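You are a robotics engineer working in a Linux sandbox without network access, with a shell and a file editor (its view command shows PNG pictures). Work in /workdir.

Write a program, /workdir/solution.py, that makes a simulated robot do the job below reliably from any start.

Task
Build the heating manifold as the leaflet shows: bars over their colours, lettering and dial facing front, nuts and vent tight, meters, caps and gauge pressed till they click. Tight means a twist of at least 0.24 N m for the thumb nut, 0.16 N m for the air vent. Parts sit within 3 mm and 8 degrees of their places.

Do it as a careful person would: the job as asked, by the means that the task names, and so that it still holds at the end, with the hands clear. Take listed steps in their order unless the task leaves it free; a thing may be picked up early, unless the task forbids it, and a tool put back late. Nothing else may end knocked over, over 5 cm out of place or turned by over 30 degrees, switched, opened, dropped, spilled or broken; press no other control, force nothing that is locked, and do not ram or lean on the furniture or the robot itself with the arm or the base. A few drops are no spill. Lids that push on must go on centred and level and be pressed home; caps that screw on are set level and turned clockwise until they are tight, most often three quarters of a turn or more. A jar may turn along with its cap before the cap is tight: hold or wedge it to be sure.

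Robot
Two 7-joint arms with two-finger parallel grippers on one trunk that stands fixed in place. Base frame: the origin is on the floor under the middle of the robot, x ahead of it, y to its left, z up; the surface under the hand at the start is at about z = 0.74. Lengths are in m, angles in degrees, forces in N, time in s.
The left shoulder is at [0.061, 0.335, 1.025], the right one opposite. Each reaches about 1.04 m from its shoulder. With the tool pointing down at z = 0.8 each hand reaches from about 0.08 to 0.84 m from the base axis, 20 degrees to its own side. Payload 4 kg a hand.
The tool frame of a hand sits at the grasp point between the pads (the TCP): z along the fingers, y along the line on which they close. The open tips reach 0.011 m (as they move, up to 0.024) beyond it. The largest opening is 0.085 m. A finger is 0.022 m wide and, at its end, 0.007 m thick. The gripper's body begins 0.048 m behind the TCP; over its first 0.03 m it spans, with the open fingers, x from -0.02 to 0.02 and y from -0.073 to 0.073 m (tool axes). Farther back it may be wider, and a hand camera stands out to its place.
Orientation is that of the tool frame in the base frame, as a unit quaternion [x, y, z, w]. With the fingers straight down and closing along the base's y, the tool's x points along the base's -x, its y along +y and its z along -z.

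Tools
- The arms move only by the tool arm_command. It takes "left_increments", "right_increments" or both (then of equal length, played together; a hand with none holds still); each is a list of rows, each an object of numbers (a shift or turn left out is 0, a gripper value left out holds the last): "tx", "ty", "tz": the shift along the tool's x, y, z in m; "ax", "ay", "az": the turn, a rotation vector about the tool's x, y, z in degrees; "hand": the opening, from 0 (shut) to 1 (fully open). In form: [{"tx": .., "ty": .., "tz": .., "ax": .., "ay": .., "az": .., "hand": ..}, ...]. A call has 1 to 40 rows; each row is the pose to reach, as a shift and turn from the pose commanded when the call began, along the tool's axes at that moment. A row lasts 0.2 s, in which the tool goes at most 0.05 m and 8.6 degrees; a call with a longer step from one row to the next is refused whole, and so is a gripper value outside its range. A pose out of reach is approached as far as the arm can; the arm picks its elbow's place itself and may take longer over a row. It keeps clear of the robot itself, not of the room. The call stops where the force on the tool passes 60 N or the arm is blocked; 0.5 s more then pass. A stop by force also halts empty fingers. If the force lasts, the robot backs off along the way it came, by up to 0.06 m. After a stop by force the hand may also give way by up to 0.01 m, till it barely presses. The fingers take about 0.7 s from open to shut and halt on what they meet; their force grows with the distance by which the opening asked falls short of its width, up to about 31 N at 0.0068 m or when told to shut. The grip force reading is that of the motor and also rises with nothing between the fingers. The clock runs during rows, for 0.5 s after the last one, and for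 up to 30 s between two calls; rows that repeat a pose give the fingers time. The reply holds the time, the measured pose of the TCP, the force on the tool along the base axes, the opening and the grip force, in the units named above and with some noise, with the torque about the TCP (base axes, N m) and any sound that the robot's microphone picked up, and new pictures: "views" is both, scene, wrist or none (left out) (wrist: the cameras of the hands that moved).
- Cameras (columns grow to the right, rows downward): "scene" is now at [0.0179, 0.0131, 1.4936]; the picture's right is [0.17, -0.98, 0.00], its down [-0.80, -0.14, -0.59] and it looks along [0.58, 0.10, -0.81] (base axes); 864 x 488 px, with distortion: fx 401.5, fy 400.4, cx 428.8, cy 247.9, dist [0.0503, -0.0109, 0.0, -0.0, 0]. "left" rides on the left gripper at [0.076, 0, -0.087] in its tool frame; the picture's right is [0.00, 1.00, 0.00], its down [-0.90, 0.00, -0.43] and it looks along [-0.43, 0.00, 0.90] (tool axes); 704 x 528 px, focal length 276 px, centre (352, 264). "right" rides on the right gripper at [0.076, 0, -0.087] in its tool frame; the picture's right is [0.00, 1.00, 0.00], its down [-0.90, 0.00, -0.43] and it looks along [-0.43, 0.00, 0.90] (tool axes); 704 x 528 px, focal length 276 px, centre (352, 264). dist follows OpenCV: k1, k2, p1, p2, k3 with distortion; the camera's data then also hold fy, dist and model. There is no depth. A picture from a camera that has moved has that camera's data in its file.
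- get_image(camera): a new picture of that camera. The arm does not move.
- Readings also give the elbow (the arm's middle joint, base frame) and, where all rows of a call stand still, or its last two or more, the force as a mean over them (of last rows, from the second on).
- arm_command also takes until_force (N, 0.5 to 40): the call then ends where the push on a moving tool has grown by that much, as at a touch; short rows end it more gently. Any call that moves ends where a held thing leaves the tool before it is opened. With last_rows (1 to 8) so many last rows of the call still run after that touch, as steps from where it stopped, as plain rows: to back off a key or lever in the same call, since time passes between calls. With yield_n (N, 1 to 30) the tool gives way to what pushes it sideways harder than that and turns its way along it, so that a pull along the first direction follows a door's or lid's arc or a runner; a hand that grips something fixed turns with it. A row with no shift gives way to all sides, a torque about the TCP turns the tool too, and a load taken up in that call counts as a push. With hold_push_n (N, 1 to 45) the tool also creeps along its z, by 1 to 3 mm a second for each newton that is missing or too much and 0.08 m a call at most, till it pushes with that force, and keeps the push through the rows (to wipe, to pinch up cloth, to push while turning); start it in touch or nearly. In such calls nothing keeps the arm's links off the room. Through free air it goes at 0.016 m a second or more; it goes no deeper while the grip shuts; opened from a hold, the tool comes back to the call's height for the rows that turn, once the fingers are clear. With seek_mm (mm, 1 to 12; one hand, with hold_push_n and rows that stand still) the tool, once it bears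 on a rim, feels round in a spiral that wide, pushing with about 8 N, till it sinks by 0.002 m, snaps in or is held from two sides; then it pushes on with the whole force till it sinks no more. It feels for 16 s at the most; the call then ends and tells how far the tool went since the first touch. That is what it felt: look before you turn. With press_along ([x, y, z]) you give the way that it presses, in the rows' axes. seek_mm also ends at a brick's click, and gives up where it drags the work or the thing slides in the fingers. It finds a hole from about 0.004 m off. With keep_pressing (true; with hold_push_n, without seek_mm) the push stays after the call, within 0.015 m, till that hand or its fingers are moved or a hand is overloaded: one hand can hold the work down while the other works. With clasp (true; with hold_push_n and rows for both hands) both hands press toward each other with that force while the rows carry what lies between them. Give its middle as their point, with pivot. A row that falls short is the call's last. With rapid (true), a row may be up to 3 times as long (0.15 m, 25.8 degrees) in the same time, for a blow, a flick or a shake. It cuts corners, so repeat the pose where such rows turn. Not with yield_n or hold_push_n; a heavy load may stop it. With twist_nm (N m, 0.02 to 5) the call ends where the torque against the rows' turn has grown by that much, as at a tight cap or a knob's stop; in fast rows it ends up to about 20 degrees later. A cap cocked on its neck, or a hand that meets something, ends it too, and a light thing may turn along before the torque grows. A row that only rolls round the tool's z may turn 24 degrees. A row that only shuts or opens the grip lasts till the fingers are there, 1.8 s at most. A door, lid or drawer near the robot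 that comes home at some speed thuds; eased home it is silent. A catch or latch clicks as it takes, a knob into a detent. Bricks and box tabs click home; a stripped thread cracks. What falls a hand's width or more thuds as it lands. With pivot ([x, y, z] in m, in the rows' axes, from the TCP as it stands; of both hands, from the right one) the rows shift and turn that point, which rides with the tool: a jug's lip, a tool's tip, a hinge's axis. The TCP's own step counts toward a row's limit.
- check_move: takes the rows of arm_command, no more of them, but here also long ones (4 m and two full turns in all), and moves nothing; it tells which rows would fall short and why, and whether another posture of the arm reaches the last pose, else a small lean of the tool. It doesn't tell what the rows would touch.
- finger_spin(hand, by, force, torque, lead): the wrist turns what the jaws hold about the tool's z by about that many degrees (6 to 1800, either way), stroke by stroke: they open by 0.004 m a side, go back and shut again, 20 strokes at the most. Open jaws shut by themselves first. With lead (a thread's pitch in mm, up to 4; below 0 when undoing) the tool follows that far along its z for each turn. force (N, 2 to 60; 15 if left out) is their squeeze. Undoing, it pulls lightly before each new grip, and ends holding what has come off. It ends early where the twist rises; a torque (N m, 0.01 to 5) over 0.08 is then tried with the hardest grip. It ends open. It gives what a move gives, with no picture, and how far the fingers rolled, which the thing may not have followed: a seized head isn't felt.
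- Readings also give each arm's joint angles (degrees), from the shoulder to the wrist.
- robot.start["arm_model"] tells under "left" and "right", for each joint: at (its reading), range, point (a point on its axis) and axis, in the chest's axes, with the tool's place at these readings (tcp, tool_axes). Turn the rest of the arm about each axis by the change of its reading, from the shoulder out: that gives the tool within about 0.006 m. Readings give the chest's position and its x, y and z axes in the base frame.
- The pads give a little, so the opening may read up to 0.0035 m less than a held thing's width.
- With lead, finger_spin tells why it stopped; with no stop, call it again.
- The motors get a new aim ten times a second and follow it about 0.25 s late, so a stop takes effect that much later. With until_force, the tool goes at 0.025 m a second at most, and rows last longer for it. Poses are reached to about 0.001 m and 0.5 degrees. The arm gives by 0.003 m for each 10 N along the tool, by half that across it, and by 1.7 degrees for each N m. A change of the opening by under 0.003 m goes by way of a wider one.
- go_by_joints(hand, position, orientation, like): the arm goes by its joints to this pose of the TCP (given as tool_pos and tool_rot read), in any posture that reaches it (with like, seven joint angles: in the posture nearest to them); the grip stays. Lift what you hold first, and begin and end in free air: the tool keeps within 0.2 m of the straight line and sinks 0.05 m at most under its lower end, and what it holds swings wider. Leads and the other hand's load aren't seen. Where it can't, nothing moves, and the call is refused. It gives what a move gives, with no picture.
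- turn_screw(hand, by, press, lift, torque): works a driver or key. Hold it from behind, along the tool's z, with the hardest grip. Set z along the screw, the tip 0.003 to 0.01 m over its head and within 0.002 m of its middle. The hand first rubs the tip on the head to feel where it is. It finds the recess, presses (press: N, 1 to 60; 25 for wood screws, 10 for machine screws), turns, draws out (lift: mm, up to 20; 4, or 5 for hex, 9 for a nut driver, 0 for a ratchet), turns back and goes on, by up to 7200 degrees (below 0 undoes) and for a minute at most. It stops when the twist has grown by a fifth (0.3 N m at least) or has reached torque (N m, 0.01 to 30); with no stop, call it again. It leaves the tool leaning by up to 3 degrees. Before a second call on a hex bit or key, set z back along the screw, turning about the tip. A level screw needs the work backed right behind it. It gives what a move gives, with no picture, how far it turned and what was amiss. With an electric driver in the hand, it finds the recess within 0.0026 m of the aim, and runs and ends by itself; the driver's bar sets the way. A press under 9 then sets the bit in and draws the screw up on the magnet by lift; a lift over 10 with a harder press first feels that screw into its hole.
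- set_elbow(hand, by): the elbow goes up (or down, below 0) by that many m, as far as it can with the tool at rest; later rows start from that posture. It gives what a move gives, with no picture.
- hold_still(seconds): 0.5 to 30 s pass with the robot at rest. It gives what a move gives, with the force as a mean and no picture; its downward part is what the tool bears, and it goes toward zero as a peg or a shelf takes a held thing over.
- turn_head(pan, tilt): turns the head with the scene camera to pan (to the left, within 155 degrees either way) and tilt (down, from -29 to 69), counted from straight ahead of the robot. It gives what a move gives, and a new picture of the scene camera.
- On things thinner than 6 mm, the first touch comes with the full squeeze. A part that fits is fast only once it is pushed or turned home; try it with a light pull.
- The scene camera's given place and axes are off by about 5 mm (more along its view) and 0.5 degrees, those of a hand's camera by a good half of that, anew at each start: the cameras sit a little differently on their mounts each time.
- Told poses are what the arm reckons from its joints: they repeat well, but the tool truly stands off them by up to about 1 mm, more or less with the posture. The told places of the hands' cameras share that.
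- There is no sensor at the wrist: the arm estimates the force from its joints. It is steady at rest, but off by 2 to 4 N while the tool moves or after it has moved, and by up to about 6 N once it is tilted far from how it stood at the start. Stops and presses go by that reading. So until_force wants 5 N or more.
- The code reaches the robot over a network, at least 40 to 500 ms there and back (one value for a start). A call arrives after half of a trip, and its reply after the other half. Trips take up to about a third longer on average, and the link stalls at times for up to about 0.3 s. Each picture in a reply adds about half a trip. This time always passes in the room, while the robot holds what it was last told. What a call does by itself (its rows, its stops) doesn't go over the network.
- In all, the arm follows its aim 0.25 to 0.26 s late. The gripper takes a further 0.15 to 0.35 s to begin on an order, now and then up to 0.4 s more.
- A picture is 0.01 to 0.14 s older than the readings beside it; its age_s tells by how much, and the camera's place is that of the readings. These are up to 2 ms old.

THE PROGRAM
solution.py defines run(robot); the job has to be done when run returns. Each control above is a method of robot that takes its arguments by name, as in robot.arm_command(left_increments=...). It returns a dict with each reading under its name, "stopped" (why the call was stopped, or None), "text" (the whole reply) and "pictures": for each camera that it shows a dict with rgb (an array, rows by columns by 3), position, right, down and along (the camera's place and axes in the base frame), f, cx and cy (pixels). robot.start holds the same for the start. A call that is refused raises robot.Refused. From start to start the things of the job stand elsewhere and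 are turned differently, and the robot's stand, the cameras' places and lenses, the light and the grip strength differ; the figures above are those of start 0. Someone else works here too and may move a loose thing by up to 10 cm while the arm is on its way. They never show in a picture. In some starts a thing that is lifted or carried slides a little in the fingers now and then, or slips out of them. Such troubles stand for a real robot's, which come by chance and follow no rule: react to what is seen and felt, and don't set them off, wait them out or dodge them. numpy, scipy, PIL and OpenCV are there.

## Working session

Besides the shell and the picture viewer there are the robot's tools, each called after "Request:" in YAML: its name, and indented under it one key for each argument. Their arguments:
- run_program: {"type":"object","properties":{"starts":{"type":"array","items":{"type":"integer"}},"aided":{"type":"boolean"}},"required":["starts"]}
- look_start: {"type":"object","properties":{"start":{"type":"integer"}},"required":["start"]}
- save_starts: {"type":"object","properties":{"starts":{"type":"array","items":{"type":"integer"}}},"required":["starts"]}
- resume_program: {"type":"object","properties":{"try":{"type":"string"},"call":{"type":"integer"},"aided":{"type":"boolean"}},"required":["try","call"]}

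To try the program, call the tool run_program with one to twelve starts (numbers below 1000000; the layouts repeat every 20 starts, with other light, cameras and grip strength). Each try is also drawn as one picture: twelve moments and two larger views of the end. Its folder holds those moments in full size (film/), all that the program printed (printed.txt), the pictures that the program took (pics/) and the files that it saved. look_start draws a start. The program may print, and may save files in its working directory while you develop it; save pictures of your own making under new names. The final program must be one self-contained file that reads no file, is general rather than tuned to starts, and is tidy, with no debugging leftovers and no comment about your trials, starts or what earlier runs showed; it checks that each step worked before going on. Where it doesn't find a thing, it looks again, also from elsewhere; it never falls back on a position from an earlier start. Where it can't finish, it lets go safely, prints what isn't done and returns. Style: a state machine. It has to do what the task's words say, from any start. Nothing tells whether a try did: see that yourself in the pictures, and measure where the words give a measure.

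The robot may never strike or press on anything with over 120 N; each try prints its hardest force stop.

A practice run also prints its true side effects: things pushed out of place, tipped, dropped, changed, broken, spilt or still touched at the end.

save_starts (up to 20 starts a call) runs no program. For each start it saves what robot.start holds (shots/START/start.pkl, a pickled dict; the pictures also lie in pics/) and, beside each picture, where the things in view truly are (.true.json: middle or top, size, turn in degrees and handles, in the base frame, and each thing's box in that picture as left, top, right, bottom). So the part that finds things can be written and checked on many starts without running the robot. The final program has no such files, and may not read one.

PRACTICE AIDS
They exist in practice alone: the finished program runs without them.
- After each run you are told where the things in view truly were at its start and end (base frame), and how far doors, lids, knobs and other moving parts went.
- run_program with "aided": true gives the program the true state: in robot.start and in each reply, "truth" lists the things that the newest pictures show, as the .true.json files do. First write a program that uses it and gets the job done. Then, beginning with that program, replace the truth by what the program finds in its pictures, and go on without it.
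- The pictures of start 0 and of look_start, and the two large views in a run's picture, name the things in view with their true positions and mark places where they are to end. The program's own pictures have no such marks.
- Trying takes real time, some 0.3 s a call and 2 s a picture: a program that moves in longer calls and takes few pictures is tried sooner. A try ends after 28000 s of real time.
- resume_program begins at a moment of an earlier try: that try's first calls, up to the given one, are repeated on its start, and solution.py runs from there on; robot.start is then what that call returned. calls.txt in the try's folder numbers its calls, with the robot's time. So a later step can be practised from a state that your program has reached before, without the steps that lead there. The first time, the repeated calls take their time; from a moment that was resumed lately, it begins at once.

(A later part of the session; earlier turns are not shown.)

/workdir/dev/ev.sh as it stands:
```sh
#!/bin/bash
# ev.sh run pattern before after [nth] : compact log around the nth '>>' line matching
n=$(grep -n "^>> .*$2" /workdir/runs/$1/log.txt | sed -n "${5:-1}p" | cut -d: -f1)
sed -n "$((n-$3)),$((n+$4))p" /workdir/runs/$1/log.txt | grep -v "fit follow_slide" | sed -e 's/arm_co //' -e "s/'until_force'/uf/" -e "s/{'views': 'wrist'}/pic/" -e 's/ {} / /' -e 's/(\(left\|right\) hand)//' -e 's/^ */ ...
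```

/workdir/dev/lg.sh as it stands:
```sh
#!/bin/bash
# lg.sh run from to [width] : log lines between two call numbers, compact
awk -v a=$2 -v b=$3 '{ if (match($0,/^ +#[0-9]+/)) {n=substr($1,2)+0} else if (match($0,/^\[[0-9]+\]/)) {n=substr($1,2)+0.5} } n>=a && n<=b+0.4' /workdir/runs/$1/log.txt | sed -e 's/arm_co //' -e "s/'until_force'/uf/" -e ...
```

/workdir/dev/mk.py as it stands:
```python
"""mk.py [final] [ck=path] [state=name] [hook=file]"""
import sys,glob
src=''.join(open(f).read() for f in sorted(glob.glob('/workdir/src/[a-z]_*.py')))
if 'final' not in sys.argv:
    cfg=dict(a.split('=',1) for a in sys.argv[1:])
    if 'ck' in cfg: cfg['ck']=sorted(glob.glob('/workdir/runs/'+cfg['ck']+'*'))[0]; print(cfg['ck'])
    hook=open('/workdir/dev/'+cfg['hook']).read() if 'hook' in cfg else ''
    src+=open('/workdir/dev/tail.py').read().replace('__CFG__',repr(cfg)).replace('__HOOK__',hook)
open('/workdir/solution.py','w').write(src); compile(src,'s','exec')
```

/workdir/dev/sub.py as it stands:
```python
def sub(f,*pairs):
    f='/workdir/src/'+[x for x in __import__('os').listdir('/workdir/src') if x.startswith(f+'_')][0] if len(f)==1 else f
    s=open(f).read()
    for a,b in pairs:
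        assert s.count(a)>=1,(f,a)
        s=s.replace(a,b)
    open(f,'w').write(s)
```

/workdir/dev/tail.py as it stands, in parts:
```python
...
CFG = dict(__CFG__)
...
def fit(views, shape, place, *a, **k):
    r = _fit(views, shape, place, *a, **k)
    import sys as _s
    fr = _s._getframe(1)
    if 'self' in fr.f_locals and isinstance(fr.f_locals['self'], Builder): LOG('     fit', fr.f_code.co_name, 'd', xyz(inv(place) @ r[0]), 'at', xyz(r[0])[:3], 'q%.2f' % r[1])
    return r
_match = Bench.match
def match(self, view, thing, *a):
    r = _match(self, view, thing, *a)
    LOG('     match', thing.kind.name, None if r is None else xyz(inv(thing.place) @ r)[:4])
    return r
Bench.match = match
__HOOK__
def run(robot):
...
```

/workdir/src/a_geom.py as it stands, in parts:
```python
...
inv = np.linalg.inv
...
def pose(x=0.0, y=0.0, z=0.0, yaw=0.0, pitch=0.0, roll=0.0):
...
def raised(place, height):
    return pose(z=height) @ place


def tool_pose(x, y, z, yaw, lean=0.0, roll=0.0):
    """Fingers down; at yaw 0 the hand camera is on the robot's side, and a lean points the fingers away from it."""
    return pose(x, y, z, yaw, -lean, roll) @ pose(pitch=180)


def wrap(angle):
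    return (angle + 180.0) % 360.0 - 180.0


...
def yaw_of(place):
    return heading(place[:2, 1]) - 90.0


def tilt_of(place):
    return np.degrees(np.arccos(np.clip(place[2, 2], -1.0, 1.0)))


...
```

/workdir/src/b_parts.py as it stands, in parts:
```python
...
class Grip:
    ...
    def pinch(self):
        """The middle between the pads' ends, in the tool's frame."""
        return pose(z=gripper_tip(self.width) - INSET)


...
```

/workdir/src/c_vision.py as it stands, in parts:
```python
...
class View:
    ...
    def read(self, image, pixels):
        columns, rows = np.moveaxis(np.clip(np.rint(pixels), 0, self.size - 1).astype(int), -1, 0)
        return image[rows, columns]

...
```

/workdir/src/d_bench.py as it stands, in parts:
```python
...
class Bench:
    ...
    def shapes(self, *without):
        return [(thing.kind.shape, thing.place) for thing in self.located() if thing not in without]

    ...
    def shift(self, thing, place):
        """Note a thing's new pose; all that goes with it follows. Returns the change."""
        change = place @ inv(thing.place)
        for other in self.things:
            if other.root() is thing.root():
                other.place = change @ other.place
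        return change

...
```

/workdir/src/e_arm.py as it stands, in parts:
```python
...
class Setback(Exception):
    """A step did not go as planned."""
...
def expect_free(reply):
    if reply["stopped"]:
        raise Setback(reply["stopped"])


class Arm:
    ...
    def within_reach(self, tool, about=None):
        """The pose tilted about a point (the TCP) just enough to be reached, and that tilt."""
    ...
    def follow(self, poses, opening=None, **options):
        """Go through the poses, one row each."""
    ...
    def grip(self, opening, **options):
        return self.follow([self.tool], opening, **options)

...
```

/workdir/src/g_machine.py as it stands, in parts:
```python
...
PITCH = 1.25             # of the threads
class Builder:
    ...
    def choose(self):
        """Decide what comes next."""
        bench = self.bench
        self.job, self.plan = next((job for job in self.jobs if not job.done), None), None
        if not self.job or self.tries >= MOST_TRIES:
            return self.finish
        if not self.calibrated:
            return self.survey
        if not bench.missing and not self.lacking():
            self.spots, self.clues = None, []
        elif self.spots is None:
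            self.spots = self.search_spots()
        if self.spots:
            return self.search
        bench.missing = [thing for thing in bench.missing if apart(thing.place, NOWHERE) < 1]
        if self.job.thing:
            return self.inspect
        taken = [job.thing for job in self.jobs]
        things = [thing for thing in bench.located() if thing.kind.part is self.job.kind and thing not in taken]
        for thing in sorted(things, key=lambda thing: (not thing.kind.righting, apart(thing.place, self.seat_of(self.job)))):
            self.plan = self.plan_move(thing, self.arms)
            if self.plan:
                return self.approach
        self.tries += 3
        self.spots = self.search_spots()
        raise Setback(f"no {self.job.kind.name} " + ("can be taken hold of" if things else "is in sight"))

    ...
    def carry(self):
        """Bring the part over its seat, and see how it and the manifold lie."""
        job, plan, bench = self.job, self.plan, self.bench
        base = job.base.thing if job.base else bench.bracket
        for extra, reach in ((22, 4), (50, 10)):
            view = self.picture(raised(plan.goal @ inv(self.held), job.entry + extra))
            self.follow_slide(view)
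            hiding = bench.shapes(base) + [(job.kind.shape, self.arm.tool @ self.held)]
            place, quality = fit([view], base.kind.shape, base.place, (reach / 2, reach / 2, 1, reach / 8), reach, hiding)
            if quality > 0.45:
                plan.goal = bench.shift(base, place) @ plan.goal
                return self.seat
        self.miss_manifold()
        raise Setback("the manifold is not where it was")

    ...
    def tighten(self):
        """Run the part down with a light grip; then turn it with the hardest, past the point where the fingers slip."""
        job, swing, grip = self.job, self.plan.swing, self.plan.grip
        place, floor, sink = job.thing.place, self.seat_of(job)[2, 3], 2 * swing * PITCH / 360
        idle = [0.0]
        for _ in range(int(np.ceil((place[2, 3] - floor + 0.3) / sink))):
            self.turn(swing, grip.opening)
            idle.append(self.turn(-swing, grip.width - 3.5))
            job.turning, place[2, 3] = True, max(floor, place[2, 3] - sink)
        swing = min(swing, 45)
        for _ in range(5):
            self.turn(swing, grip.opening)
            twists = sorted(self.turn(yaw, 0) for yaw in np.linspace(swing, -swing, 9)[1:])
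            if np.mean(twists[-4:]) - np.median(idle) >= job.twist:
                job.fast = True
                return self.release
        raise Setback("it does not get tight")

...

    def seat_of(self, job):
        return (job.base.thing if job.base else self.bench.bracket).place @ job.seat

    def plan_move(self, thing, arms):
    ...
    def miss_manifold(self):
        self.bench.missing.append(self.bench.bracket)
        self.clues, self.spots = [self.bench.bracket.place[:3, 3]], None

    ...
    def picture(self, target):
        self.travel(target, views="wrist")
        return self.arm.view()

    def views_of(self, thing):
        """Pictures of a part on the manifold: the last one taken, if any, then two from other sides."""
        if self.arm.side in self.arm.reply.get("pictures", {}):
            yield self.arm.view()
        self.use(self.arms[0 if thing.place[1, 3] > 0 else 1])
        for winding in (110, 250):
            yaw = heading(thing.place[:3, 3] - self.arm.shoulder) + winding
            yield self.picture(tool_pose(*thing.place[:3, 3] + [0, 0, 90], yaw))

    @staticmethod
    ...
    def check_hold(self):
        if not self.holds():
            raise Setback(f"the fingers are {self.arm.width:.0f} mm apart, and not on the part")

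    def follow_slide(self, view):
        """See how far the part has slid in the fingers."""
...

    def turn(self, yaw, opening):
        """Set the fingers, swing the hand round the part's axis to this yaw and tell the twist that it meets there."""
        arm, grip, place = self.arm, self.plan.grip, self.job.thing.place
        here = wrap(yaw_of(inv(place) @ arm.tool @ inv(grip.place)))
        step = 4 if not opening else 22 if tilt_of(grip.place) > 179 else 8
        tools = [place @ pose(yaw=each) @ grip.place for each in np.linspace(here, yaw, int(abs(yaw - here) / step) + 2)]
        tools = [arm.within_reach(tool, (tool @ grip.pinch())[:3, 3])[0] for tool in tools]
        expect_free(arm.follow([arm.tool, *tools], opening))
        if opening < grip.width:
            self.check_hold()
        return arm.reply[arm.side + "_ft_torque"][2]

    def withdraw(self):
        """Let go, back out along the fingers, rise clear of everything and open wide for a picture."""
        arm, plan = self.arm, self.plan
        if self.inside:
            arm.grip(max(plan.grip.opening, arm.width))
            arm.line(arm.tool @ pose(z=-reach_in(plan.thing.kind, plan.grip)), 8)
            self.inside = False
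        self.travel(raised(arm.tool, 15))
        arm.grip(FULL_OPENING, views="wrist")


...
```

```bash
cd /workdir; sed -n 280,396p runs/018_start9/log.txt | sed -e 's/arm_co //' -e 's/ {} / /' -e 's/^ *//' -e 's/, /,/g' -e 's/\.0\([],]\)/\1/g' | awk 'NR<22 || NR>50' | cut -c1-120
```

```text
#112 t267 r n11 {'views': 'wrist'} -> [500.1,-65.4,892.8] w85.3 F[-0.1,-0.9,-1.7] g0 T0.01 j3,7 -12,-6 ey-236   
match thumb nut [0.1,0.4,0,-0]
#113 t269 r n1 -> [500.3,-65.6,893.1] w40.3 F[-0.4,-0.5,-1.1] g0 T0.02 j3,7 -12,-6 ey-237   
#114 t270 r n2 -> [499.9,-65.8,873.9] w40.3 F[0.4,0.6,0.4] g0 T0.11 j3,7 -12,-6 ey-233   
#115 t271 r n5 {'until_force': 12} -> [500,-65.5,855.9] w40.3 F[-1.1,0.1,-0.3] g0 T0.08 j3,7 -11,-7 ey-227   
#116 t272 r n1 -> [500,-65.6,855.9] w31.7 F[-0.2,-0.1,-0.5] g36 T0.08 j3,7 -12,-7 ey-227   
plan thumb nut 1 right thumb nut [499.9,-65.3,828.7,31.3,0] hand yaw 211 lean 0  cpu 0.7
[116] tighten thumb nut 1
#117 t275 r n6 -> [499.9,-65.1,855.5] w40.3 F[-1.3,0.4,-2.2] g0 T0.09 j3,7 -66,35 ey-351   
T thumb nut [500,-66,838,69,0]
#118 t278 r n9 -> [500.6,-66.4,854.7] w31.7 F[2.3,-2.9,-0.3] g20 T0.05 j3,7 49,-44 ey-73   
#119 t281 r n9 -> [500.2,-64.4,856.5] w40.3 F[0.5,-0.3,-1] g0 T0.07 j3,7 -66,36 ey-350   
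T thumb nut [500,-66,837,-82,0]
#120 t285 r n9 -> [501.3,-67,855.4] w31.7 F[1.5,-1.8,-0.2] g20 T0.16 j3,7 49,-44 ey-74   
#121 t288 r n9 -> [498.6,-63.1,853.8] w40.3 F[-1.7,0.9,-1.1] g0 T0.15 j3,7 -66,35 ey-349   
T thumb nut [500,-66,837,126,0]
#122 t291 r n9 -> [502.2,-67.9,853.6] w31.2 F[6.8,-0.3,-1] g17 T0.1 j3,7 48,-44 ey-75   
T thumb nut [500,-66,837,128,0]
#123 t295 r n9 -> [496.4,-62.6,854.6] w40.3 F[-0.2,-0.4,-0.9] g0 T0.07 j3,7 -66,35 ey-350   
T thumb nut [500,-66,836,-23,0]
#124 t298 r n9 -> [502.7,-68.5,854.9] w31.7 F[3.2,-1.9,-0.4] g20 T-0.01 j3,7 48,-45 ey-75   
#140 t355 r n9 -> [504,-69.8,849.5] w31.2 F[5.3,-3.8,-1.1] g16 T0.1 j3,7 46,-45 ey-80   
T thumb nut [500,-66,834,-51,0]
#141 t359 r n9 -> [496,-60.6,849.6] w40.0 F[-0.9,0.4,-0.5] g0 T0.05 j3,7 -68,33 ey-352   
T thumb nut [500,-66,833,156,0]
#142 t362 r n9 -> [503.9,-69.7,849.6] w31.2 F[6.6,-2.2,-1] g17 T0.03 j3,7 46,-45 ey-81   
T thumb nut [500,-66,833,-141,0]
#143 t366 r n9 -> [496,-61,848.5] w40.3 F[0.7,-0.2,-0.9] g0 T0.03 j3,7 -68,33 ey-354   
T thumb nut [500,-66,833,68,0]
#144 t369 r n9 -> [503.8,-69.8,848.4] w31.7 F[6.8,-4.3,-1.9] g20 T0.04 j3,7 46,-46 ey-81   
T thumb nut [500,-66,833,132,0]
#145 t373 r n9 -> [495.5,-61.2,849.2] w40.3 F[0.4,0.7,0.5] g0 T0.03 j3,7 -69,33 ey-354   
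T thumb nut [500,-66,833,-19,0]
#146 t376 r n9 -> [504,-69.8,849] w31.7 F[4.3,-5.7,-0.5] g20 T0.14 j3,7 45,-46 ey-82   
T thumb nut [500,-66,833,60,0]
#147 t379 r n8 -> [497,-59.9,848.2] w40.0 F[0.4,-1.6,0] g1 T0.05 j3,7 -46,15 ey-306   
T thumb nut [500,-66,833,49,0]
#148 t381 r n5 -> [501.6,-62,848.5] w30.7 F[5.7,8.3,-1.1] g36 T0.12 j3,7 -43,6 ey-300   
#149 t383 r n5 -> [502.7,-62.4,848.2] w30.7 F[12.5,11.8,0] g36 T0.08 j3,7 -40,-4 ey-295   
T thumb nut [500,-66,833,27,0]
#150 t384 r n5 -> [503.2,-63,848.2] w30.7 F[16.5,18.4,-1.1] g36 T0.1 j3,7 -37,-13 ey-288   
T manifold bracket [547,48,789,67,0]
T red manifold bar [589,31,794,67,0]
T clamp strap [597,162,814,67,0]
T clamp strap [498,-66,814,-113,0]
T thumb nut [497,-67,833,16,0]
#151 t386 r n5 -> [500.9,-64.7,848.2] w30.7 F[20.3,17.8,0.1] g36 T0.13 j3,7 -35,-23 ey-284   
T blue manifold bar [506,67,794,67,0]
T thumb nut [497,-67,833,5,0]
#152 t388 r n5 -> [500.3,-65.8,848.4] w30.7 F[20.5,17.5,-2.2] g36 T0.06 j3,7 -32,-32 ey-277   
T thumb nut [496,-67,833,-7,0]
#153 t389 r n5 -> [500.3,-66.7,848.3] w30.7 F[22.1,16.6,-1.5] g36 T0.0 j3,7 -29,-41 ey-270   
T thumb nut [496,-67,833,-18,0]
#154 t391 r n5 -> [500.2,-67.5,848.2] w30.7 F[20,12.3,-0.8] g36 T0.08 j3,7 -26,-50 ey-262   
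T thumb nut [496,-67,833,-29,0]
#155 t392 r n5 -> [500,-67.9,848.3] w30.7 F[18.2,7.8,-2.4] g36 T0.0 j3,7 -23,-60 ey-254   
T thumb nut [496,-67,833,3,0]
#156 t395 r n7 -> [490.6,-70.8,846.2] w40.3 F[1.5,-1.8,0.1] g2 T-0.09 j3,7 -66,4 ey-349   
T thumb nut [496,-67,833,-9,0]
#157 t397 r n5 -> [494.6,-71.3,846.8] w30.7 F[-10.5,-14.6,3.5] g36 T0.06 j3,7 -63,-6 ey-347   
T thumb nut [496,-67,833,-20,0]
#158 t399 r n5 -> [494,-70.6,846.8] w30.7 F[-22.4,-22.2,4.1] g36 T0.1 j3,7 -62,-16 ey-344   
T thumb nut [496,-67,833,-32,0]
#159 t400 r n5 -> [493.8,-69.8,846.9] w30.7 F[-25.3,-20.4,3.8] g36 T0.12 j3,7 -59,-26 ey-336   
T blue manifold bar [510,66,794,68,0]
T clamp strap [504,-67,814,-112,0]
T thumb nut [504,-67,833,-44,0]
#160 t402 r n5 -> [501.3,-68.2,846.4] w30.7 F[-23.9,-21.6,-1] g36 T0.05 j3,7 -57,-36 ey-334   
T thumb nut [504,-67,832,-55,0]
#161 t403 r n5 -> [501.1,-67.7,846.3] w30.7 F[-18.6,-21.9,-2.7] g36 T0.01 j3,7 -54,-46 ey-328   
T thumb nut [504,-67,832,-66,0]
#162 t405 r n5 -> [501.2,-67.3,846.4] w30.7 F[-15.5,-22.6,-7] g36 T-0.04 j3,7 -52,-56 ey-324   
T thumb nut [504,-67,832,-77,0]
#163 t406 r n5 -> [501.2,-66.9,846.4] w30.7 F[-13.2,-25.4,-10.8] g36 T0.03 j3,7 -50,-66 ey-318   
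T manifold bracket [557,66,789,68,0]
T red manifold bar [598,49,794,68,0]
T blue manifold bar [516,83,794,68,0]
T clamp strap [604,180,814,67,0]
T clamp strap [509,-49,814,-113,0]
T thumb nut [509,-50,832,-87,0]
#164 t408 r n5 -> [506.3,-49.7,846.5] w31.2 F[-5.2,-13.3,-15.8] g36 T-0.01 j3,7 -47,-75 ey-305   
#165 t411 r n7 -> [503.2,-54.2,860.3] w40.0 F[0.3,1,-1.8] g0 T0.03 j3,7 -77,-1 ey-369   
T thumb nut [509,-50,832,-99,0]
#166 t414 r n5 -> [506.2,-55.1,860.5] w30.7 F[11.7,15,14] g36 T0.05 j3,7 -74,-11 ey-364   
T thumb nut [509,-50,832,-106,0]
#167 t415 r n5 -> [493.6,-76.8,833.4] w0.0 F[-0.9,0.6,0.2] g29 T0.1 j3,7 -72,-17 ey-364 @ 5 (right hand): the held thing
>> thumb nut 1: stopped in row 5 (right hand): the held thing left the tool; the commanded pose is now the measured one
[167] recover thumb nut 1
```

```bash
cd /workdir; sed -n 284,391p runs/018_start11/log.txt | sed -e 's/arm_co //' -e 's/ {} / /' -e 's/^ *//' -e 's/, /,/g' -e 's/\.0\([],]\)/\1/g' | grep -v "^T " | awk 'NR<12 || NR>28' | cut -c1-120; dev/ev.sh 018_start118 "0 mm apart" 22 3
```

```text
match thumb nut [0.1,-0,-0,-0]
#105 t246 l n1 -> [574.2,183.8,896.4] w40.0 F[0.2,0.1,2.8] g0 T-0.1 j3,7 13,8 ey233   
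#106 t247 l n2 -> [573.7,183.8,875.3] w40.0 F[-0.6,-0.2,2] g0 T-0.1 j3,7 12,8 ey231   
#107 t248 l n5 {'until_force': 12} -> [574.3,183.6,857.8] w40.0 F[-0.9,1.2,3.1] g0 T-0.09 j3,7 12,8 ey229   
#108 t250 l n1 -> [574.4,183.6,857.9] w32.0 F[-0.8,0.9,2.8] g43 T-0.16 j3,7 12,8 ey229   
plan thumb nut 1 left thumb nut [574.2,183.6,829.8,-16.5,0] hand yaw 164 lean 0  cpu 0.6
[108] tighten thumb nut 1
#109 t252 l n6 -> [574.2,182.9,856.9] w40.3 F[-2.1,-0.4,1.6] g0 T0.0 j3,7 67,-36 ey69   
#110 t256 l n9 -> [573.7,183.9,856.3] w31.4 F[-4.4,0.4,0.7] g24 T-0.08 j3,7 -47,47 ey389   
#111 t259 l n9 -> [575,183.3,857.7] w40.3 F[-0.4,1.5,1.7] g0 T0.0 j3,7 68,-36 ey69   
#112 t262 l n9 -> [573.7,182.7,857] w31.4 F[-1.6,-1.7,1.4] g23 T-0.03 j3,7 -48,47 ey390   
#130 t324 l n9 -> [573.8,178.6,849.2] w32.0 F[1.8,-7.1,-2] g24 T-0.02 j3,7 -46,47 ey382   
#131 t328 l n9 -> [574.5,189.1,853.8] w39.7 F[-0.9,0.3,3] g0 T0.01 j3,7 68,-35 ey67   
#132 t331 l n9 -> [573.2,179.7,853.9] w31.4 F[0.8,-5.1,4.3] g24 T-0.09 j3,7 -46,47 ey383   
#133 t335 l n9 -> [574.2,186.9,849.4] w40.3 F[0.6,-0.4,0.5] g0 T-0.19 j3,7 69,-34 ey63   
#134 t338 l n9 -> [573.5,180.1,848.7] w31.4 F[0,-5.3,-2.7] g20 T-0.01 j3,7 -45,47 ey383   
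#135 t342 l n9 -> [575.7,187.2,853.1] w40.0 F[1.2,0.1,3.3] g0 T0.1 j3,7 69,-35 ey63   
#136 t345 l n9 -> [573.3,179.5,851.4] w31.7 F[0.2,-5.1,2.8] g26 T-0.23 j3,7 -45,48 ey383   
#137 t348 l n9 -> [575.4,186.7,848.9] w39.7 F[-0.9,0.2,1.3] g0 T-0.06 j3,7 69,-34 ey62   
#138 t352 l n9 -> [573.4,179.1,848.3] w31.4 F[3.9,-9.4,1.3] g20 T0.0 j3,7 -45,48 ey381   
#139 t355 l n8 -> [574.3,188.9,851.1] w40.0 F[1,-1.3,2.8] g0 T-0.12 j3,7 53,-13 ey110   
#140 t358 l n5 -> [576.9,184.6,851.7] w31.4 F[4.1,-0.5,6.1] g44 T-0.12 j3,7 50,-3 ey120   
#141 t359 l n5 -> [577,184.1,851.6] w31.4 F[8.9,-0.5,7.6] g44 T0.13 j3,7 46,6 ey129   
#142 t361 l n5 -> [576.6,183.4,851.6] w31.4 F[12.6,-1,10.1] g44 T0.06 j3,7 45,17 ey133   
#143 t362 l n5 -> [576.4,182.9,851.5] w31.4 F[16.4,-0.8,9.5] g44 T-0.05 j3,7 42,26 ey143   
#144 t364 l n5 -> [575.8,182.5,851.5] w31.4 F[18.1,-3.4,12.5] g44 T-0.01 j3,7 38,36 ey152   
#145 t365 l n5 -> [575.4,182.1,851.4] w31.4 F[19.8,-4.5,14.6] g44 T-0.1 j3,7 36,46 ey158   
#146 t367 l n5 -> [574.9,181.8,851.2] w30.7 F[20.3,-7.5,14.2] g44 T-0.02 j3,7 33,55 ey168   
#147 t368 l n5 -> [574.5,181.8,851.2] w30.7 F[21.6,-9.5,16] g44 T-0.08 j3,7 29,64 ey179   
#148 t371 l n7 -> [559.9,183.2,837.8] w41.3 F[1.8,-9.6,5.4] g5 T-0.19 j3,7 76,0 ey40   
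#149 t378 l n5 -> [567.9,182.2,839.5] w31.7 F[-5.5,-12,-4.6] g43 T-0.15 j3,7 74,9 ey46   
#150 t379 l n5 -> [573.1,184.9,839.6] w31.7 F[-3.7,-10.7,-22.5] g44 T-0.14 j3,7 72,20 ey52   
#151 t381 l n5 -> [574,183.4,846.8] w31.7 F[1.1,-12,-32] g44 T-0.14 j3,7 71,30 ey55   
#152 t382 l n5 -> [573.9,184.5,849.1] w32.0 F[0,-10.7,-31] g44 T0.03 j3,7 69,41 ey60   
#153 t384 l n5 -> [575.5,184.9,851.5] w32.0 F[1.7,-9.2,-28.6] g44 T0.52 j3,7 67,51 ey71   
#154 t386 l n6 -> [576.8,184.2,850.3] w35.5 F[6.3,-10.8,-30.7] g44 T2.08 j3,7 65,59 ey74   
>> thumb nut 1: the fingers are 36 mm apart,and not on the part
[154] recover thumb nut 1
#98 t256 l n3 [395.8,49.8,863.3] w20.0 F[-0.5,-0.5,0.8] g24   
T clamp strap [395,49,814,-168,0]
#99 t260 l n14 {uf: 8} [395.2,49.4,833.7] w20.0 F[0,1.1,6] g24   
[99] release strap 2
#100 t262 l n1 [395,49.3,831.7] w33.2 F[0.2,0.5,1.1] g0   
#101 t263 l n4 [394.7,50,849.1] w33.2 F[0.3,-2.3,1.2] g0   
#102 t265 l n4 [394.8,49.9,873.3] w33.2 F[1.4,-1.2,1.6] g0   
#103 t266 l n1 pic [394.7,49.9,873.1] w85.2 F[1.5,-1.3,1.6] g0   
[103] inspect strap 2
match strap [0.4,-0.9,-0.1,0.2]
[103] choose strap 2
plan thumb nut 1 left thumb nut [404.7,341.4,740,0,0] hand yaw 180 lean 0  
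[103] approach thumb nut 1
T thumb nut [400,361,749,-100,0]
#104 t270 l n15 pic [405.9,341.4,806.6] w85.2 F[0.5,-2.1,1.6] g0   
plan thumb nut 1 left thumb nut [402,352.4,740,-0,0] hand yaw 180 lean 10  
[104] grasp thumb nut 1
T thumb nut [385,431,749,-97,0]
#105 t273 l n1 [405.8,341.2,807.2] w44.0 F[0.2,-1.6,1.3] g0   
#106 t274 l n3 [408.8,353.1,787.9] w44.0 F[0.3,-1.4,1.4] g0   
#107 t276 l n5 {uf: 12} [405.6,351.8,769.4] w44.0 F[-0.9,-1.2,1.9] g0   
#108 t278 l n1 [405.5,351.8,769.7] w0.0 F[-1,-1.1,1.8] g19   
>> thumb nut 1: the fingers are 0 mm apart,and not on the part
[108] recover thumb nut 1
#109 t279 l n1 [405.5,351.8,769.7] w44.4 F[-0.9,-1,2] g0   
#110 t281 l n4 [408.5,351.8,788.8] w44.4 F[-1.6,-1.2,1.2] g0   
```

```bash
cd /workdir; cat > /tmp/e.py <<'E'
exec(open('/workdir/dev/sub.py').read())
sub('g',('''        step = 4 if not opening else 22 if tilt_of(grip.place) > 179 else 8
        tools = [place @ pose(yaw=each) @ grip.place for each in np.linspace(here, yaw, int(abs(yaw - here) / step) + 2)]
        tools = [arm.within_reach(tool, (tool @ grip.pinch())[:3, 3])[0] for tool in tools]
        expect_free(arm.follow([arm.tool, *tools], opening))
        if opening < grip.width:
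            self.check_hold()
''','''        yaws = np.linspace(here, yaw, int(abs(yaw - here) / (8 if opening else 4)) + 2)
        tools = [place @ pose(yaw=each) @ grip.place for each in yaws]
        tools = [arm.within_reach(tool, (tool @ grip.pinch())[:3, 3])[0] for tool in tools]
        if opening > grip.width:
            expect_free(arm.follow([arm.tool, *tools], opening))
        else:   # a hand on the part must not strain to correct its place
            expect_free(arm.follow([arm.tool @ inv(tools[0]) @ tool for tool in tools], opening))
            self.check_hold()
'''),
('''        job, plan, bench = self.job, self.plan, self.bench
        base = job.base.thing if job.base else bench.bracket
        for extra, reach in ((22, 4), (50, 10)):
            view = self.picture(raised(plan.goal @ inv(self.held), job.entry + extra))
            self.follow_slide(view)
            hiding = bench.shapes(base) + [(job.kind.shape, self.arm.tool @ self.held)]
            place, quality = fit([view], base.kind.shape, base.place, (reach / 2, reach / 2, 1, reach / 8), reach, hiding)
            if quality > 0.45:
                plan.goal = bench.shift(base, place) @ plan.goal
                return self.seat
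        self.miss_manifold()
''','''        job, plan = self.job, self.plan
        for extra, reach in ((22, 4), (50, 10)):
            view = self.picture(raised(plan.goal @ inv(self.held), job.entry + extra))
            self.follow_slide(view)
            change = self.bench.track(view, self.base(), reach, [(job.kind.shape, self.arm.tool @ self.held)])
            if change is not None:
                plan.goal = change @ plan.goal
                return self.seat
        self.miss_manifold()
'''),
('''    def seat_of(self, job):
        return (job.base.thing if job.base else self.bench.bracket).place @ job.seat
''','''    def base(self):
        """What carries the present job's part."""
        return self.job.base.thing if self.job.base else self.bench.bracket

    def seat_place(self):
        return self.base().place @ self.job.seat
'''),
('''            yield self.picture(tool_pose(*thing.place[:3, 3] + [0, 0, 90], yaw))
''','''            view = self.picture(tool_pose(*thing.place[:3, 3] + [0, 0, 90], yaw))
            if self.bench.track(view, self.base(), 10) is None:
                self.miss_manifold()
                raise Setback("the manifold is not where it was")
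            yield view
'''))
import re
s=open('/workdir/src/g_machine.py').read()
s=s.replace('self.seat_of(self.job)','self.seat_place()').replace('self.seat_of(job)','self.seat_place()')
open('/workdir/src/g_machine.py','w').write(s)
sub('d',('''    def match(self, view''','''    def track(self, view, thing, reach, blockers=()):
        """Fit a large thing to a picture, within `reach` of its known pose; returns the change, or None."""
        place, quality = fit([view], thing.kind.shape, thing.place, (reach / 2, reach / 2, 1, reach / 8), reach,
                             self.shapes(thing) + list(blockers))
        return self.shift(thing, place) if quality > 0.45 else None

    def match(self, view'''))
E
python3 /tmp/e.py; sed -i "s/if 'self' in fr.f_locals and isinstance(fr.f_locals\['self'\], Builder)/if fr.f_code.co_name == 'track' or 'self' in fr.f_locals and isinstance(fr.f_locals['self'], Builder)/" dev/tail.py
cat > dev/h2.py <<'E'
_choose = Builder.choose
def choose(self):
    if any(j.done and j.name == CFG.get('until') for j in self.jobs): raise StopIteration
    return _choose(self)
Builder.choose = choose
E
sed -i 's/^__HOOK__/_choose0 = Builder.choose\ndef choose(self):\n    if any(j.done and j.name == CFG.get("until", "").replace("_", " ") for j in self.jobs): raise StopIteration\n    return _choose0(self)\nBuilder.choose = choose\n__HOOK__/' dev/tail.py; rm dev/h2.py
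python3 dev/mk.py ck=018_start9/ck/0116 until=thumb_nut_2
```

```text
/workdir/runs/018_start9/ck/0116_tighten.pk
```

Request:
resume_program:
  try: "018_start9"
  call: 116
  aided: true

```text
start 9: the program ran to its end; ended at 1164 s after 345 calls; force stops 0; side effects: none; picture: runs/019_start9/film.png
truly, at the start (base frame, m): manifold bracket middle [0.549, 0.049, 0.789], turned 67.0 degrees; red manifold bar middle [0.746, 0.395, 0.78], turned -90.0 degrees; blue manifold bar middle [0.674, 0.395, 0.78], turned -90.0 degrees; clamp strap middle [0.513, 0.555, 0.748], turned -165.0 degrees; clamp strap middle [0.551, 0.315, 0.748], turned -24.0 degrees; red lock collar middle [0.371, -0.285, 0.752], turned 170.0 degrees; valve insert middle [0.715, 0.07, 0.755], turned 141.0 degrees; red lock collar middle [0.83, -0.231, 0.752], turned -81.0 degrees; valve insert middle [0.734, -0.081, 0.755], turned -19.0 degrees; red lock collar middle [0.469, -0.393, 0.752], turned -8.0 degrees; valve insert middle [0.83, -0.282, 0.755], turned 29.0 degrees; thumb nut middle [0.433, 0.456, 0.749], turned -77.0 degrees; thumb nut middle [0.455, 0.352, 0.749], turned -103.0 degrees; flow meter middle [0.733, -0.201, 0.775], turned -96.0 degrees; blue valve cap middle [0.505, -0.172, 0.759], turned -57.0 degrees; flow meter middle [0.726, -0.261, 0.775], turned -96.0 degrees
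truly, at the end (base frame, m): manifold bracket middle [0.531, 0.049, 0.789], turned 61.0 degrees; red manifold bar middle [0.571, 0.029, 0.794], turned 61.0 degrees; blue manifold bar middle [0.493, 0.071, 0.794], turned 61.0 degrees; clamp strap middle [0.591, 0.157, 0.814], turned 61.0 degrees; clamp strap middle [0.472, -0.06, 0.814], turned -119.0 degrees; red lock collar middle [0.371, -0.285, 0.752], turned 170.0 degrees; valve insert middle [0.715, 0.07, 0.755], turned 141.0 degrees; valve insert middle [0.734, -0.081, 0.755], turned -19.0 degrees; thumb nut middle [0.591, 0.158, 0.831], turned -164.0 degrees; thumb nut middle [0.471, -0.061, 0.833], turned 37.0 degrees; blue valve cap middle [0.505, -0.172, 0.759], turned -57.0 degrees; blue valve cap middle [0.578, -0.222, 0.759], turned -70.0 degrees; pressure gauge middle [0.713, -0.38, 0.781], turned -96.0 degrees; bar holder middle [0.709, 0.395, 0.757], turned -90.0 degrees; leaflet middle [0.888, 0.045, 0.873], turned -89.0 degrees; carton of pipe clips middle [0.915, 0.335, 0.76], turned -94.0 degrees
thumb nut 1: the fingers are 27 mm apart, and not on the part
thumb nut 1: the manifold is not where it was
thumb nut 1: it does not get tight
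thumb nut 2: stopped in row 4 (left hand): the held thing left the tool; the commanded pose is now the measured one
thumb nut 2: it does not get tight
thumb nut 2: it does not get tight
```

```bash
cd /workdir; cat > dev/tl.sh <<'E'
#!/bin/bash
# tl.sh run from to : compact log of turning
dev/lg.sh $1 $2 $3 200 | grep -v "^T \(red\|blue\|clamp\)" | sed -e 's/ t[0-9]* / /' -e 's/ -> / /' -e 's/T thumb nut/N/' -e 's/T manifold bracket/BR/' -e 's/T air vent/V/' -e 's/j3,7/j/' | tr -s ' ' | cut -c1-${4:-100}
E
chmod +x dev/tl.sh; dev/tl.sh 019_start9 117 165
```

```text
#117 r n12 [499.8,-65.6,855.5] w40.3 F[0.3,0.8,-0.8] g0 T-0.03 j -31,56 
N [500,-66,838,69,0]
#118 r n20 [500.3,-66,855] w31.7 F[1.9,-1.3,-1.2] g17 T0.03 j 9,-69 
#119 r n21 [499.9,-64.9,855.3] w40.8 F[0,-0.2,-1.2] g0 T0.02 j -30,56 
N [500,-66,837,-82,0]
#120 r n20 [501,-66.6,854.6] w31.7 F[2.8,-1.9,-0.7] g19 T0.09 j 9,-69 
#121 r n21 [498.5,-63,855.8] w40.3 F[1,0.5,-0.7] g0 T0.07 j -30,56 
N [500,-66,837,127,0]
#122 r n20 [502.3,-67.7,855.4] w31.7 F[4.2,-5.8,-0.7] g19 T0.12 j 10,-69 
N [500,-66,837,-139,0]
#123 r n21 [495.7,-60.4,854] w39.5 F[0.2,0.3,-2.2] g0 T0.03 j -30,56 
N [500,-66,837,71,0]
#124 r n20 [504.2,-69.9,854.3] w31.7 F[12.8,-9.6,-0.7] g20 T0.02 j 10,-68 
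N [500,-66,837,-88,0]
#125 r n21 [492.5,-56.3,854.4] w40.0 F[1.9,1.4,-2.1] g1 T0.01 j -30,56 
BR [544,49,789,65,0]
N [492,-64,837,119,0]
#126 r n20 [498.8,-70.8,853.6] w30.7 F[6.5,-17.8,1] g17 T0.25 j 11,-68 
N [492,-64,837,-95,0]
#127 r n21 [492.4,-50.4,853.1] w40.0 F[-0.5,-0.8,-0.8] g0 T-0.03 j -30,56 
BR [542,50,789,65,0]
N [489,-63,837,105,0]
#128 r n20 [497.4,-70.7,852.5] w31.7 F[2.3,-28.7,0.8] g18 T0.26 j 11,-68 
N [489,-63,837,-123,0]
#129 r n21 [491.9,-41.5,853.6] w41.1 F[-4.8,3.8,-1.1] g2 T-0.07 j -29,56 
BR [533,50,789,61,0]
N [473,-60,837,-130,0]
#130 r n20 [508.9,-52.9,857.3] w26.8 F[19.4,-7.3,0.8] g0 T0.4 j 11,-68 
>> thumb nut 1: the fingers are 27 mm apart,and not on the part
[130] recover thumb nut 1
N [473,-60,837,-142,0]
#131 r n1 [512.9,-52.4,856.7] w39.5 F[4.5,1.2,-3.2] g0 T-0.01 j 12,-68 
BR [529,51,789,59,0]
N [465,-57,837,-130,0]
#132 r n4 [495.3,-45.5,871.9] w40.0 F[0.2,0.2,-2.3] g0 T0.03 j 11,-69 
#133 r n3 [495.1,-45.3,887.1] w40.0 F[-1.3,-0.5,-2.5] g0 T0.05 j 11,-69 
#134 r n1 pic [495.2,-45.3,886.9] w85.3 F[-1.4,0.4,-1.9] g0 T0.08 j 11,-69 
[134] choose thumb nut 1
[134] inspect thumb nut 1
match thumb nut None
#135 r n2 pic [499.9,-66.1,914.7] w85.3 F[-0.3,1,-1.4] g0 T0.05 j 11,-64 
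fit track d [-2,1.7,-0.1,0.4,0] at [546.6,48.1,739.4] q0.24
>> thumb nut 1: the manifold is not where it was
[135] recover thumb nut 1
#136 r n2 [500.2,-65.4,930.1] w85.3 F[-0.1,0.9,-0.6] g0 T-0.01 j 11,-64 
#137 r n1 pic [500.2,-65.4,930.2] w85.3 F[-0.4,0.5,-1.7] g0 T-0.03 j 11,-64 
[137] choose thumb nut 1
[137] search thumb nut 1
#138 r n11 [350.9,-355.4,1069.6] w85.3 F[0.2,0.7,-1.5] g0 T-0.03 j 16,5 
#139 l n14 pic [548.2,48.7,907] w85.3 F[-0.4,0.5,-0.4] g0 T0.08 j -14,-9 
lacking [] missing [] leaflet [793.5,45.9] datum [np.float64(-0.9),np.float64(-0.4)] cpu 2.2
[139] choose thumb nut 1
[139] inspect thumb nut 1
match thumb nut [-1.3,-0.8,2.1,-0]
[139] regrip thumb nut 1
#140 l n14 [348.6,445.6,1071.3] w85.3 F[0.5,-0.7,-1.8] g0 T0.05 j 4,22 
#141 r n11 pic [466.1,-56.9,890.5] w85.3 F[0.5,0.8,-1.3] g0 T0.14 j 0,0 
match thumb nut [-2.9,-0,0,-0]
#142 r n1 [466.4,-56.6,889.6] w39.5 F[-0.3,0,-1.4] g0 T0.1 j 0,0 
#143 r n2 [463.8,-57.1,871.3] w39.5 F[0.2,0.3,-0.1] g0 T0.11 j 0,0 
#144 r n5 {uf: 12} [463.8,-57.4,853.4] w39.5 F[0.6,0.9,-1.2] g0 T0.08 j 0,1 
#145 r n1 [464.2,-57.3,853.5] w30.7 F[0.5,-1.4,-0.7] g36 T0.02 j -0,1 
plan thumb nut 1 right thumb nut [463.6,-57.2,826.1,34.3,0] hand yaw 214 lean 0 cpu 0.7
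[145] tighten thumb nut 1
#146 r n12 [463.3,-57.1,852.4] w39.5 F[-1.5,0.9,-1.2] g0 T0.05 j -20,61 
N [465,-57,837,80,0]
#147 r n20 [464.8,-56.6,852.4] w32.0 F[3.4,1.5,-0.9] g20 T0.12 j 21,-61 
#148 r n21 [462.1,-57.4,852.6] w39.5 F[-1.6,0.5,-2.1] g0 T0.04 j -21,62 
N [465,-57,836,-70,0]
#149 r n20 [465.1,-56.9,852.6] w32.0 F[4.7,2.7,-1.3] g20 T0.1 j 20,-61 
N [465,-57,836,-63,0]
#150 r n21 [461,-57.8,852.2] w40.0 F[0.2,0.3,-1.2] g0 T0.03 j -21,62 
N [465,-57,836,148,0]
#151 r n20 [464.8,-56.9,852.4] w31.7 F[6.7,2.7,-1.3] g19 T0.1 j 20,-62 
N [465,-57,836,-175,0]
#152 r n21 [460.1,-57.6,851.7] w40.8 F[2.4,-0.3,-1.3] g1 T0.02 j -22,61 
N [465,-57,835,34,0]
#153 r n20 [465.4,-57,852.1] w30.7 F[10.9,3.2,-2.2] g16 T0.05 j 20,-62 
N [465,-57,836,95,0]
#154 r n21 [460.3,-58.3,850.9] w40.3 F[2.2,-0.2,-0.1] g2 T0.05 j -22,61 
N [465,-57,835,-55,0]
#155 r n20 [464.9,-56.8,851.6] w30.7 F[11.5,3.5,-0.6] g17 T0.05 j 19,-61 
N [465,-57,835,46,0]
#156 r n21 [460.7,-58.9,849.8] w40.8 F[6.1,-1.1,-2.3] g3 T-0.06 j -22,60 
N [465,-57,835,-104,0]
#157 r n20 [464.3,-56.1,850.4] w31.7 F[12.1,3.7,-1.2] g20 T0.01 j 19,-62 
N [465,-57,835,32,0]
#158 r n21 [460,-58.4,848.9] w40.8 F[6,1.2,-3.8] g3 T-0.01 j -23,60 
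N [465,-57,835,-116,0]
#159 r n20 [464.3,-56.6,849.2] w30.7 F[15,6.8,-1.2] g17 T-0.01 j 18,-62 
N [465,-57,835,25,0]
#160 r n21 [460.6,-59.4,849.4] w41.1 F[8.2,0.1,-3] g4 T-0.05 j -22,60 
N [465,-57,835,-114,0]
#161 r n20 [464.2,-56.5,850.1] w30.7 F[16.6,7.6,-1.9] g15 T0.0 j 18,-62 
#162 r n21 [459.8,-59.1,847.8] w41.6 F[9.9,2.4,-5.7] g5 T-0.02 j -23,60 
#163 r n20 [463.7,-56,848.3] w30.7 F[15.2,8,-1.1] g17 T0.05 j 19,-62 
N [465,-57,835,-24,0]
#164 r n17 [457.9,-65.7,847.7] w40.8 F[2.9,-3,-1.8] g3 T-0.09 j -14,36 
N [465,-57,835,-34,0]
#165 r n4 [461.1,-66.1,848.7] w30.7 F[12.1,-4.7,-2.4] g35 T-0.24 j -11,27 
N [465,-57,835,-45,0]
```

```bash
cd /workdir; cat > /tmp/e.py <<'E'
exec(open('/workdir/dev/sub.py').read())
s=open('/workdir/src/g_machine.py').read()
a=s.index('    def turn(self'); b=s.index('    def withdraw')
s=s[:a]+'''    def turn(self, yaw, opening, sink=0.0):
        """Set the fingers, swing the hand round the part's axis to this yaw and tell the twist that it meets there.

        The motion is taken from where the hand stands: a part that bends it aside must not be steered against.
        """
        arm, grip, thing = self.arm, self.plan.grip, self.job.thing
        here = wrap(yaw_of(inv(thing.place) @ arm.tool @ inv(grip.place)))
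        tools = [thing.place @ pose(z=-share * sink, yaw=here + share * (yaw - here)) @ grip.place
                 for share in np.linspace(0, 1, int(abs(yaw - here) / (8 if opening else 4)) + 2)]
        tools = [arm.within_reach(tool, (tool @ grip.pinch())[:3, 3])[0] for tool in tools]
        expect_free(arm.follow([arm.tool @ inv(tools[0]) @ tool for tool in tools], opening))
        thing.place = raised(thing.place, -sink)
        if opening < grip.width:
            self.check_hold()
        return arm.reply[arm.side + "_ft_torque"][2]

'''+s[b:]
open('/workdir/src/g_machine.py','w').write(s)
sub('g',('''        place, floor, sink = job.thing.place, self.seat_place()[2, 3], 2 * swing * PITCH / 360
        idle = [0.0]
        for _ in range(int(np.ceil((place[2, 3] - floor + 0.3) / sink))):
            self.turn(swing, grip.opening)
            idle.append(self.turn(-swing, grip.width - 3.5))
            job.turning, place[2, 3] = True, max(floor, place[2, 3] - sink)
''','''        height = max(0.0, (job.thing.place - self.seat_place())[2, 3])
        strokes = int(np.ceil((height + 0.3) / PITCH * 180 / swing))
        job.turning, idle = True, [0.0]
        for _ in range(strokes):
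            self.turn(swing, grip.opening)
            idle.append(self.turn(-swing, grip.width - 3.5, height / strokes))
'''))
E
python3 /tmp/e.py; python3 dev/mk.py ck=018_start9/ck/0116 until=thumb_nut_2
```

```text
/workdir/runs/018_start9/ck/0116_tighten.pk
```

Request:
resume_program:
  try: "018_start9"
  call: 116
  aided: true

```text
start 9: the program ran to its end; ended at 651 s after 105 calls; force stops 0; side effects: none; picture: runs/020_start9/film.png
truly, at the start (base frame, m): manifold bracket middle [0.549, 0.049, 0.789], turned 67.0 degrees; red manifold bar middle [0.746, 0.395, 0.78], turned -90.0 degrees; blue manifold bar middle [0.674, 0.395, 0.78], turned -90.0 degrees; clamp strap middle [0.513, 0.555, 0.748], turned -165.0 degrees; clamp strap middle [0.551, 0.315, 0.748], turned -24.0 degrees; red lock collar middle [0.371, -0.285, 0.752], turned 170.0 degrees; valve insert middle [0.715, 0.07, 0.755], turned 141.0 degrees; red lock collar middle [0.83, -0.231, 0.752], turned -81.0 degrees; valve insert middle [0.734, -0.081, 0.755], turned -19.0 degrees; red lock collar middle [0.469, -0.393, 0.752], turned -8.0 degrees; valve insert middle [0.83, -0.282, 0.755], turned 29.0 degrees; thumb nut middle [0.433, 0.456, 0.749], turned -77.0 degrees; thumb nut middle [0.455, 0.352, 0.749], turned -103.0 degrees; flow meter middle [0.733, -0.201, 0.775], turned -96.0 degrees; blue valve cap middle [0.505, -0.172, 0.759], turned -57.0 degrees; flow meter middle [0.726, -0.261, 0.775], turned -96.0 degrees
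truly, at the end (base frame, m): manifold bracket middle [0.548, 0.049, 0.789], turned 67.0 degrees; red manifold bar middle [0.59, 0.033, 0.794], turned 67.0 degrees; blue manifold bar middle [0.508, 0.068, 0.794], turned 67.0 degrees; clamp strap middle [0.597, 0.164, 0.814], turned 67.0 degrees; clamp strap middle [0.5, -0.065, 0.814], turned -113.0 degrees; red lock collar middle [0.371, -0.285, 0.752], turned 170.0 degrees; valve insert middle [0.715, 0.07, 0.755], turned 141.0 degrees; red lock collar middle [0.83, -0.231, 0.752], turned -81.0 degrees; valve insert middle [0.734, -0.081, 0.755], turned -19.0 degrees; red lock collar middle [0.469, -0.393, 0.752], turned -8.0 degrees; valve insert middle [0.83, -0.282, 0.755], turned 29.0 degrees; thumb nut middle [0.597, 0.165, 0.831], turned 168.0 degrees; thumb nut middle [0.5, -0.066, 0.831], turned 156.0 degrees; flow meter middle [0.733, -0.201, 0.775], turned -96.0 degrees; blue valve cap middle [0.505, -0.172, 0.759], turned -57.0 degrees; flow meter middle [0.726, -0.261, 0.775], turned -96.0 degrees
```

```bash
cd /workdir; dev/tl.sh 020_start9 117 161 | grep -v "^N" | awk 'NR<5 || NR>26' | cut -c1-80; echo; dev/tl.sh 020_start9 200 222 | cut -c1-80
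```

```text
#117 r n11 [500.7,-65.2,855.5] w40.3 F[-0.9,0.8,-1.3] g0 T-0.06 j -31,56 
#118 r n20 [500.7,-65.9,855.6] w31.7 F[0,-3.4,0.2] g21 T0.03 j 9,-69 
#119 r n20 [499.6,-65,855.2] w40.3 F[-0.3,1.2,-1.8] g0 T0.02 j -30,56 
#120 r n20 [500.7,-66.2,854.6] w31.7 F[2.6,-1.4,0.1] g20 T0.0 j 9,-70 
#143 r n20 [500.2,-65.7,848.9] w40.0 F[-0.7,0.3,-2.1] g0 T0.05 j -31,55 
#144 r n20 [500.1,-65.7,848.6] w31.2 F[0.2,1.4,-1.8] g17 T0.02 j 10,-69 
#145 r n20 [500.1,-65.9,848.5] w40.0 F[-1.5,0.2,0.5] g0 T0.12 j -30,55 
#146 r n20 [498.4,-64.2,847.8] w31.7 F[-3.1,1.1,-2.2] g18 T0.16 j 9,-69 
#147 r n16 [500,-65.3,848.6] w40.3 F[1,0,-1.7] g0 T0.01 j -22,30 
#148 r n4 [500.5,-65.1,848.4] w30.7 F[1.6,2.4,-1] g36 T0.62 j -20,22 
#149 r n5 [500.6,-65.1,848.1] w31.2 F[-1.5,1,-1.2] g36 T0.77 j -17,12 
#150 r n4 [500.1,-65.7,847.4] w31.7 F[1.3,0.4,-1.2] g36 T0.35 j -14,2 
#151 r n4 [500.3,-65.6,847.3] w31.7 F[0.1,0.5,-0.9] g36 T0.04 j -10,-7 
#152 r n4 [500.2,-65.7,847.4] w30.7 F[1,-0.1,-2] g35 T0.36 j -8,-15 
#153 r n5 [500.1,-65.7,847.3] w32.0 F[-0.5,-0.1,-3.2] g35 T-0.01 j -4,-26 
#154 r n4 [500.9,-65.9,847.7] w31.7 F[1.9,-0.2,-5.7] g35 T0.27 j -2,-34 
#155 r n4 [498.7,-65.5,847.5] w31.2 F[-2.5,0.9,-6.2] g36 T0.85 j 1,-43 
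[155] release thumb nut 1
#156 r n1 [498.7,-65.6,845] w40.0 F[0.4,1.1,-0.2] g0 T0.08 j 2,-44 
#157 r n4 [499.7,-65,867.1] w40.0 F[0,-0.2,-0.6] g0 T-0.02 j 2,-44 
#158 r n3 [500.2,-65,882.3] w40.0 F[-0.5,0.7,-2.7] g0 T-0.02 j 2,-44 
#159 r n1 pic [500.3,-64.9,882.3] w84.8 F[0,1,-1.7] g0 T0.0 j 2,-44 
[159] inspect thumb nut 1
match thumb nut [0.3,-0.2,0.5,0]
[159] choose thumb nut 1
plan thumb nut 2 left thumb nut [434.1,456,740,0,0] hand yaw 195 lean -0 cpu 0.1
[159] approach thumb nut 2
#160 r n11 [348.4,-354.5,1069.4] w84.8 F[-1.1,1.5,-1.1] g0 T-0.03 j 10,4 
#161 l n12 pic [432.6,455.8,804.2] w85.3 F[-0.3,0.4,1.3] g0 T0.11 j 4,8 
plan thumb nut 2 left thumb nut [433.8,456.8,740,0,0] hand yaw 195 lean 0 cpu 0.

#200 l n20 [596.8,164.8,850.3] w32.0 F[-0.6,-0.7,0.1] g22 T-0.02 j -23,62 
#201 l n20 [596.9,164.8,849.4] w39.5 F[0.4,-0.9,-0.2] g0 T0.14 j 16,-64 
N [597,165,832,-125,0]
#202 l n20 [596.8,164.3,849.4] w32.0 F[-0.7,-2.1,0.8] g19 T-0.02 j -23,62 
#203 l n20 [597.1,164.5,850] w39.5 F[-0.6,0.7,0.2] g0 T0.09 j 16,-64 
N [597,165,832,85,0]
#204 l n20 [597,164.5,849.2] w32.0 F[-0.2,-0.5,0.3] g19 T0.21 j -23,62 
#205 l n20 [597,164.3,848.8] w39.5 F[0.2,-0.7,-0.3] g0 T0.1 j 16,-64 
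N [597,165,831,-64,0]
#206 l n20 [596.9,165.1,848.5] w32.0 F[-1.2,-1.1,0.1] g23 T0.03 j -22,62 
#207 l n20 [597.3,164.6,848.7] w39.5 F[-0.3,-0.8,-0.1] g0 T-0.17 j 16,-65 
N [597,165,831,-166,0]
#208 l n20 [597,166.9,848.1] w30.7 F[-2.2,0.9,-0.2] g17 T0.43 j -22,62 
#209 l n16 [597,164.4,847.8] w40.0 F[1.2,-0.8,0.3] g0 T0.12 j 8,-39 
N [597,165,831,-176,0]
#210 l n4 [597.3,164.7,848.5] w31.2 F[-0.4,-2.4,0.4] g35 T0.66 j 6,-31 
N [597,165,831,173,0]
#211 l n5 [597.3,164.5,848.4] w31.2 F[-0.8,-1.7,0.4] g36 T0.9 j 2,-21 
N [597,165,831,169,0]
#212 l n4 [597.5,164.4,847.5] w31.7 F[-0.1,-0.7,0.3] g35 T0.53 j -0,-11 
#213 l n4 [597.5,164.3,847.3] w31.7 F[0.7,-0.7,0] g36 T-0.07 j -3,-1 
#214 l n4 [597.2,164.3,847.5] w31.2 F[1.7,-0.3,-3.1] g36 T0.84 j -6,8 
#215 l n4 [597.3,164.2,847.4] w32.0 F[2.8,-2.4,-4.2] g36 T0.5 j -9,18 
#216 l n4 [597.1,164.4,847.5] w31.2 F[0.3,-1.9,-3.6] g36 T0.19 j -12,28 
#217 l n4 [597.1,164.2,847.6] w31.2 F[-2.6,-2.4,-1.8] g36 T0.63 j -15,36 
[217] release thumb nut 2
#218 l n1 [597.3,165,848] w40.0 F[-0.1,-1.2,1.5] g0 T-0.1 j -15,37 
#219 l n4 [597.4,164.6,866.8] w40.0 F[0.4,-0.1,-1.3] g0 T0.16 j -15,37 
#220 l n3 [597.1,164.8,881.3] w40.0 F[0.3,-0.5,-0.4] g0 T0.09 j -15,37 
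#221 l n1 pic [597.1,164.8,881.2] w85.3 F[-0.1,-0.8,-0.4] g0 T0.11 j -15,37 
[221] inspect thumb nut 2
match thumb nut [-0.2,-0.2,-0.6,0]
```

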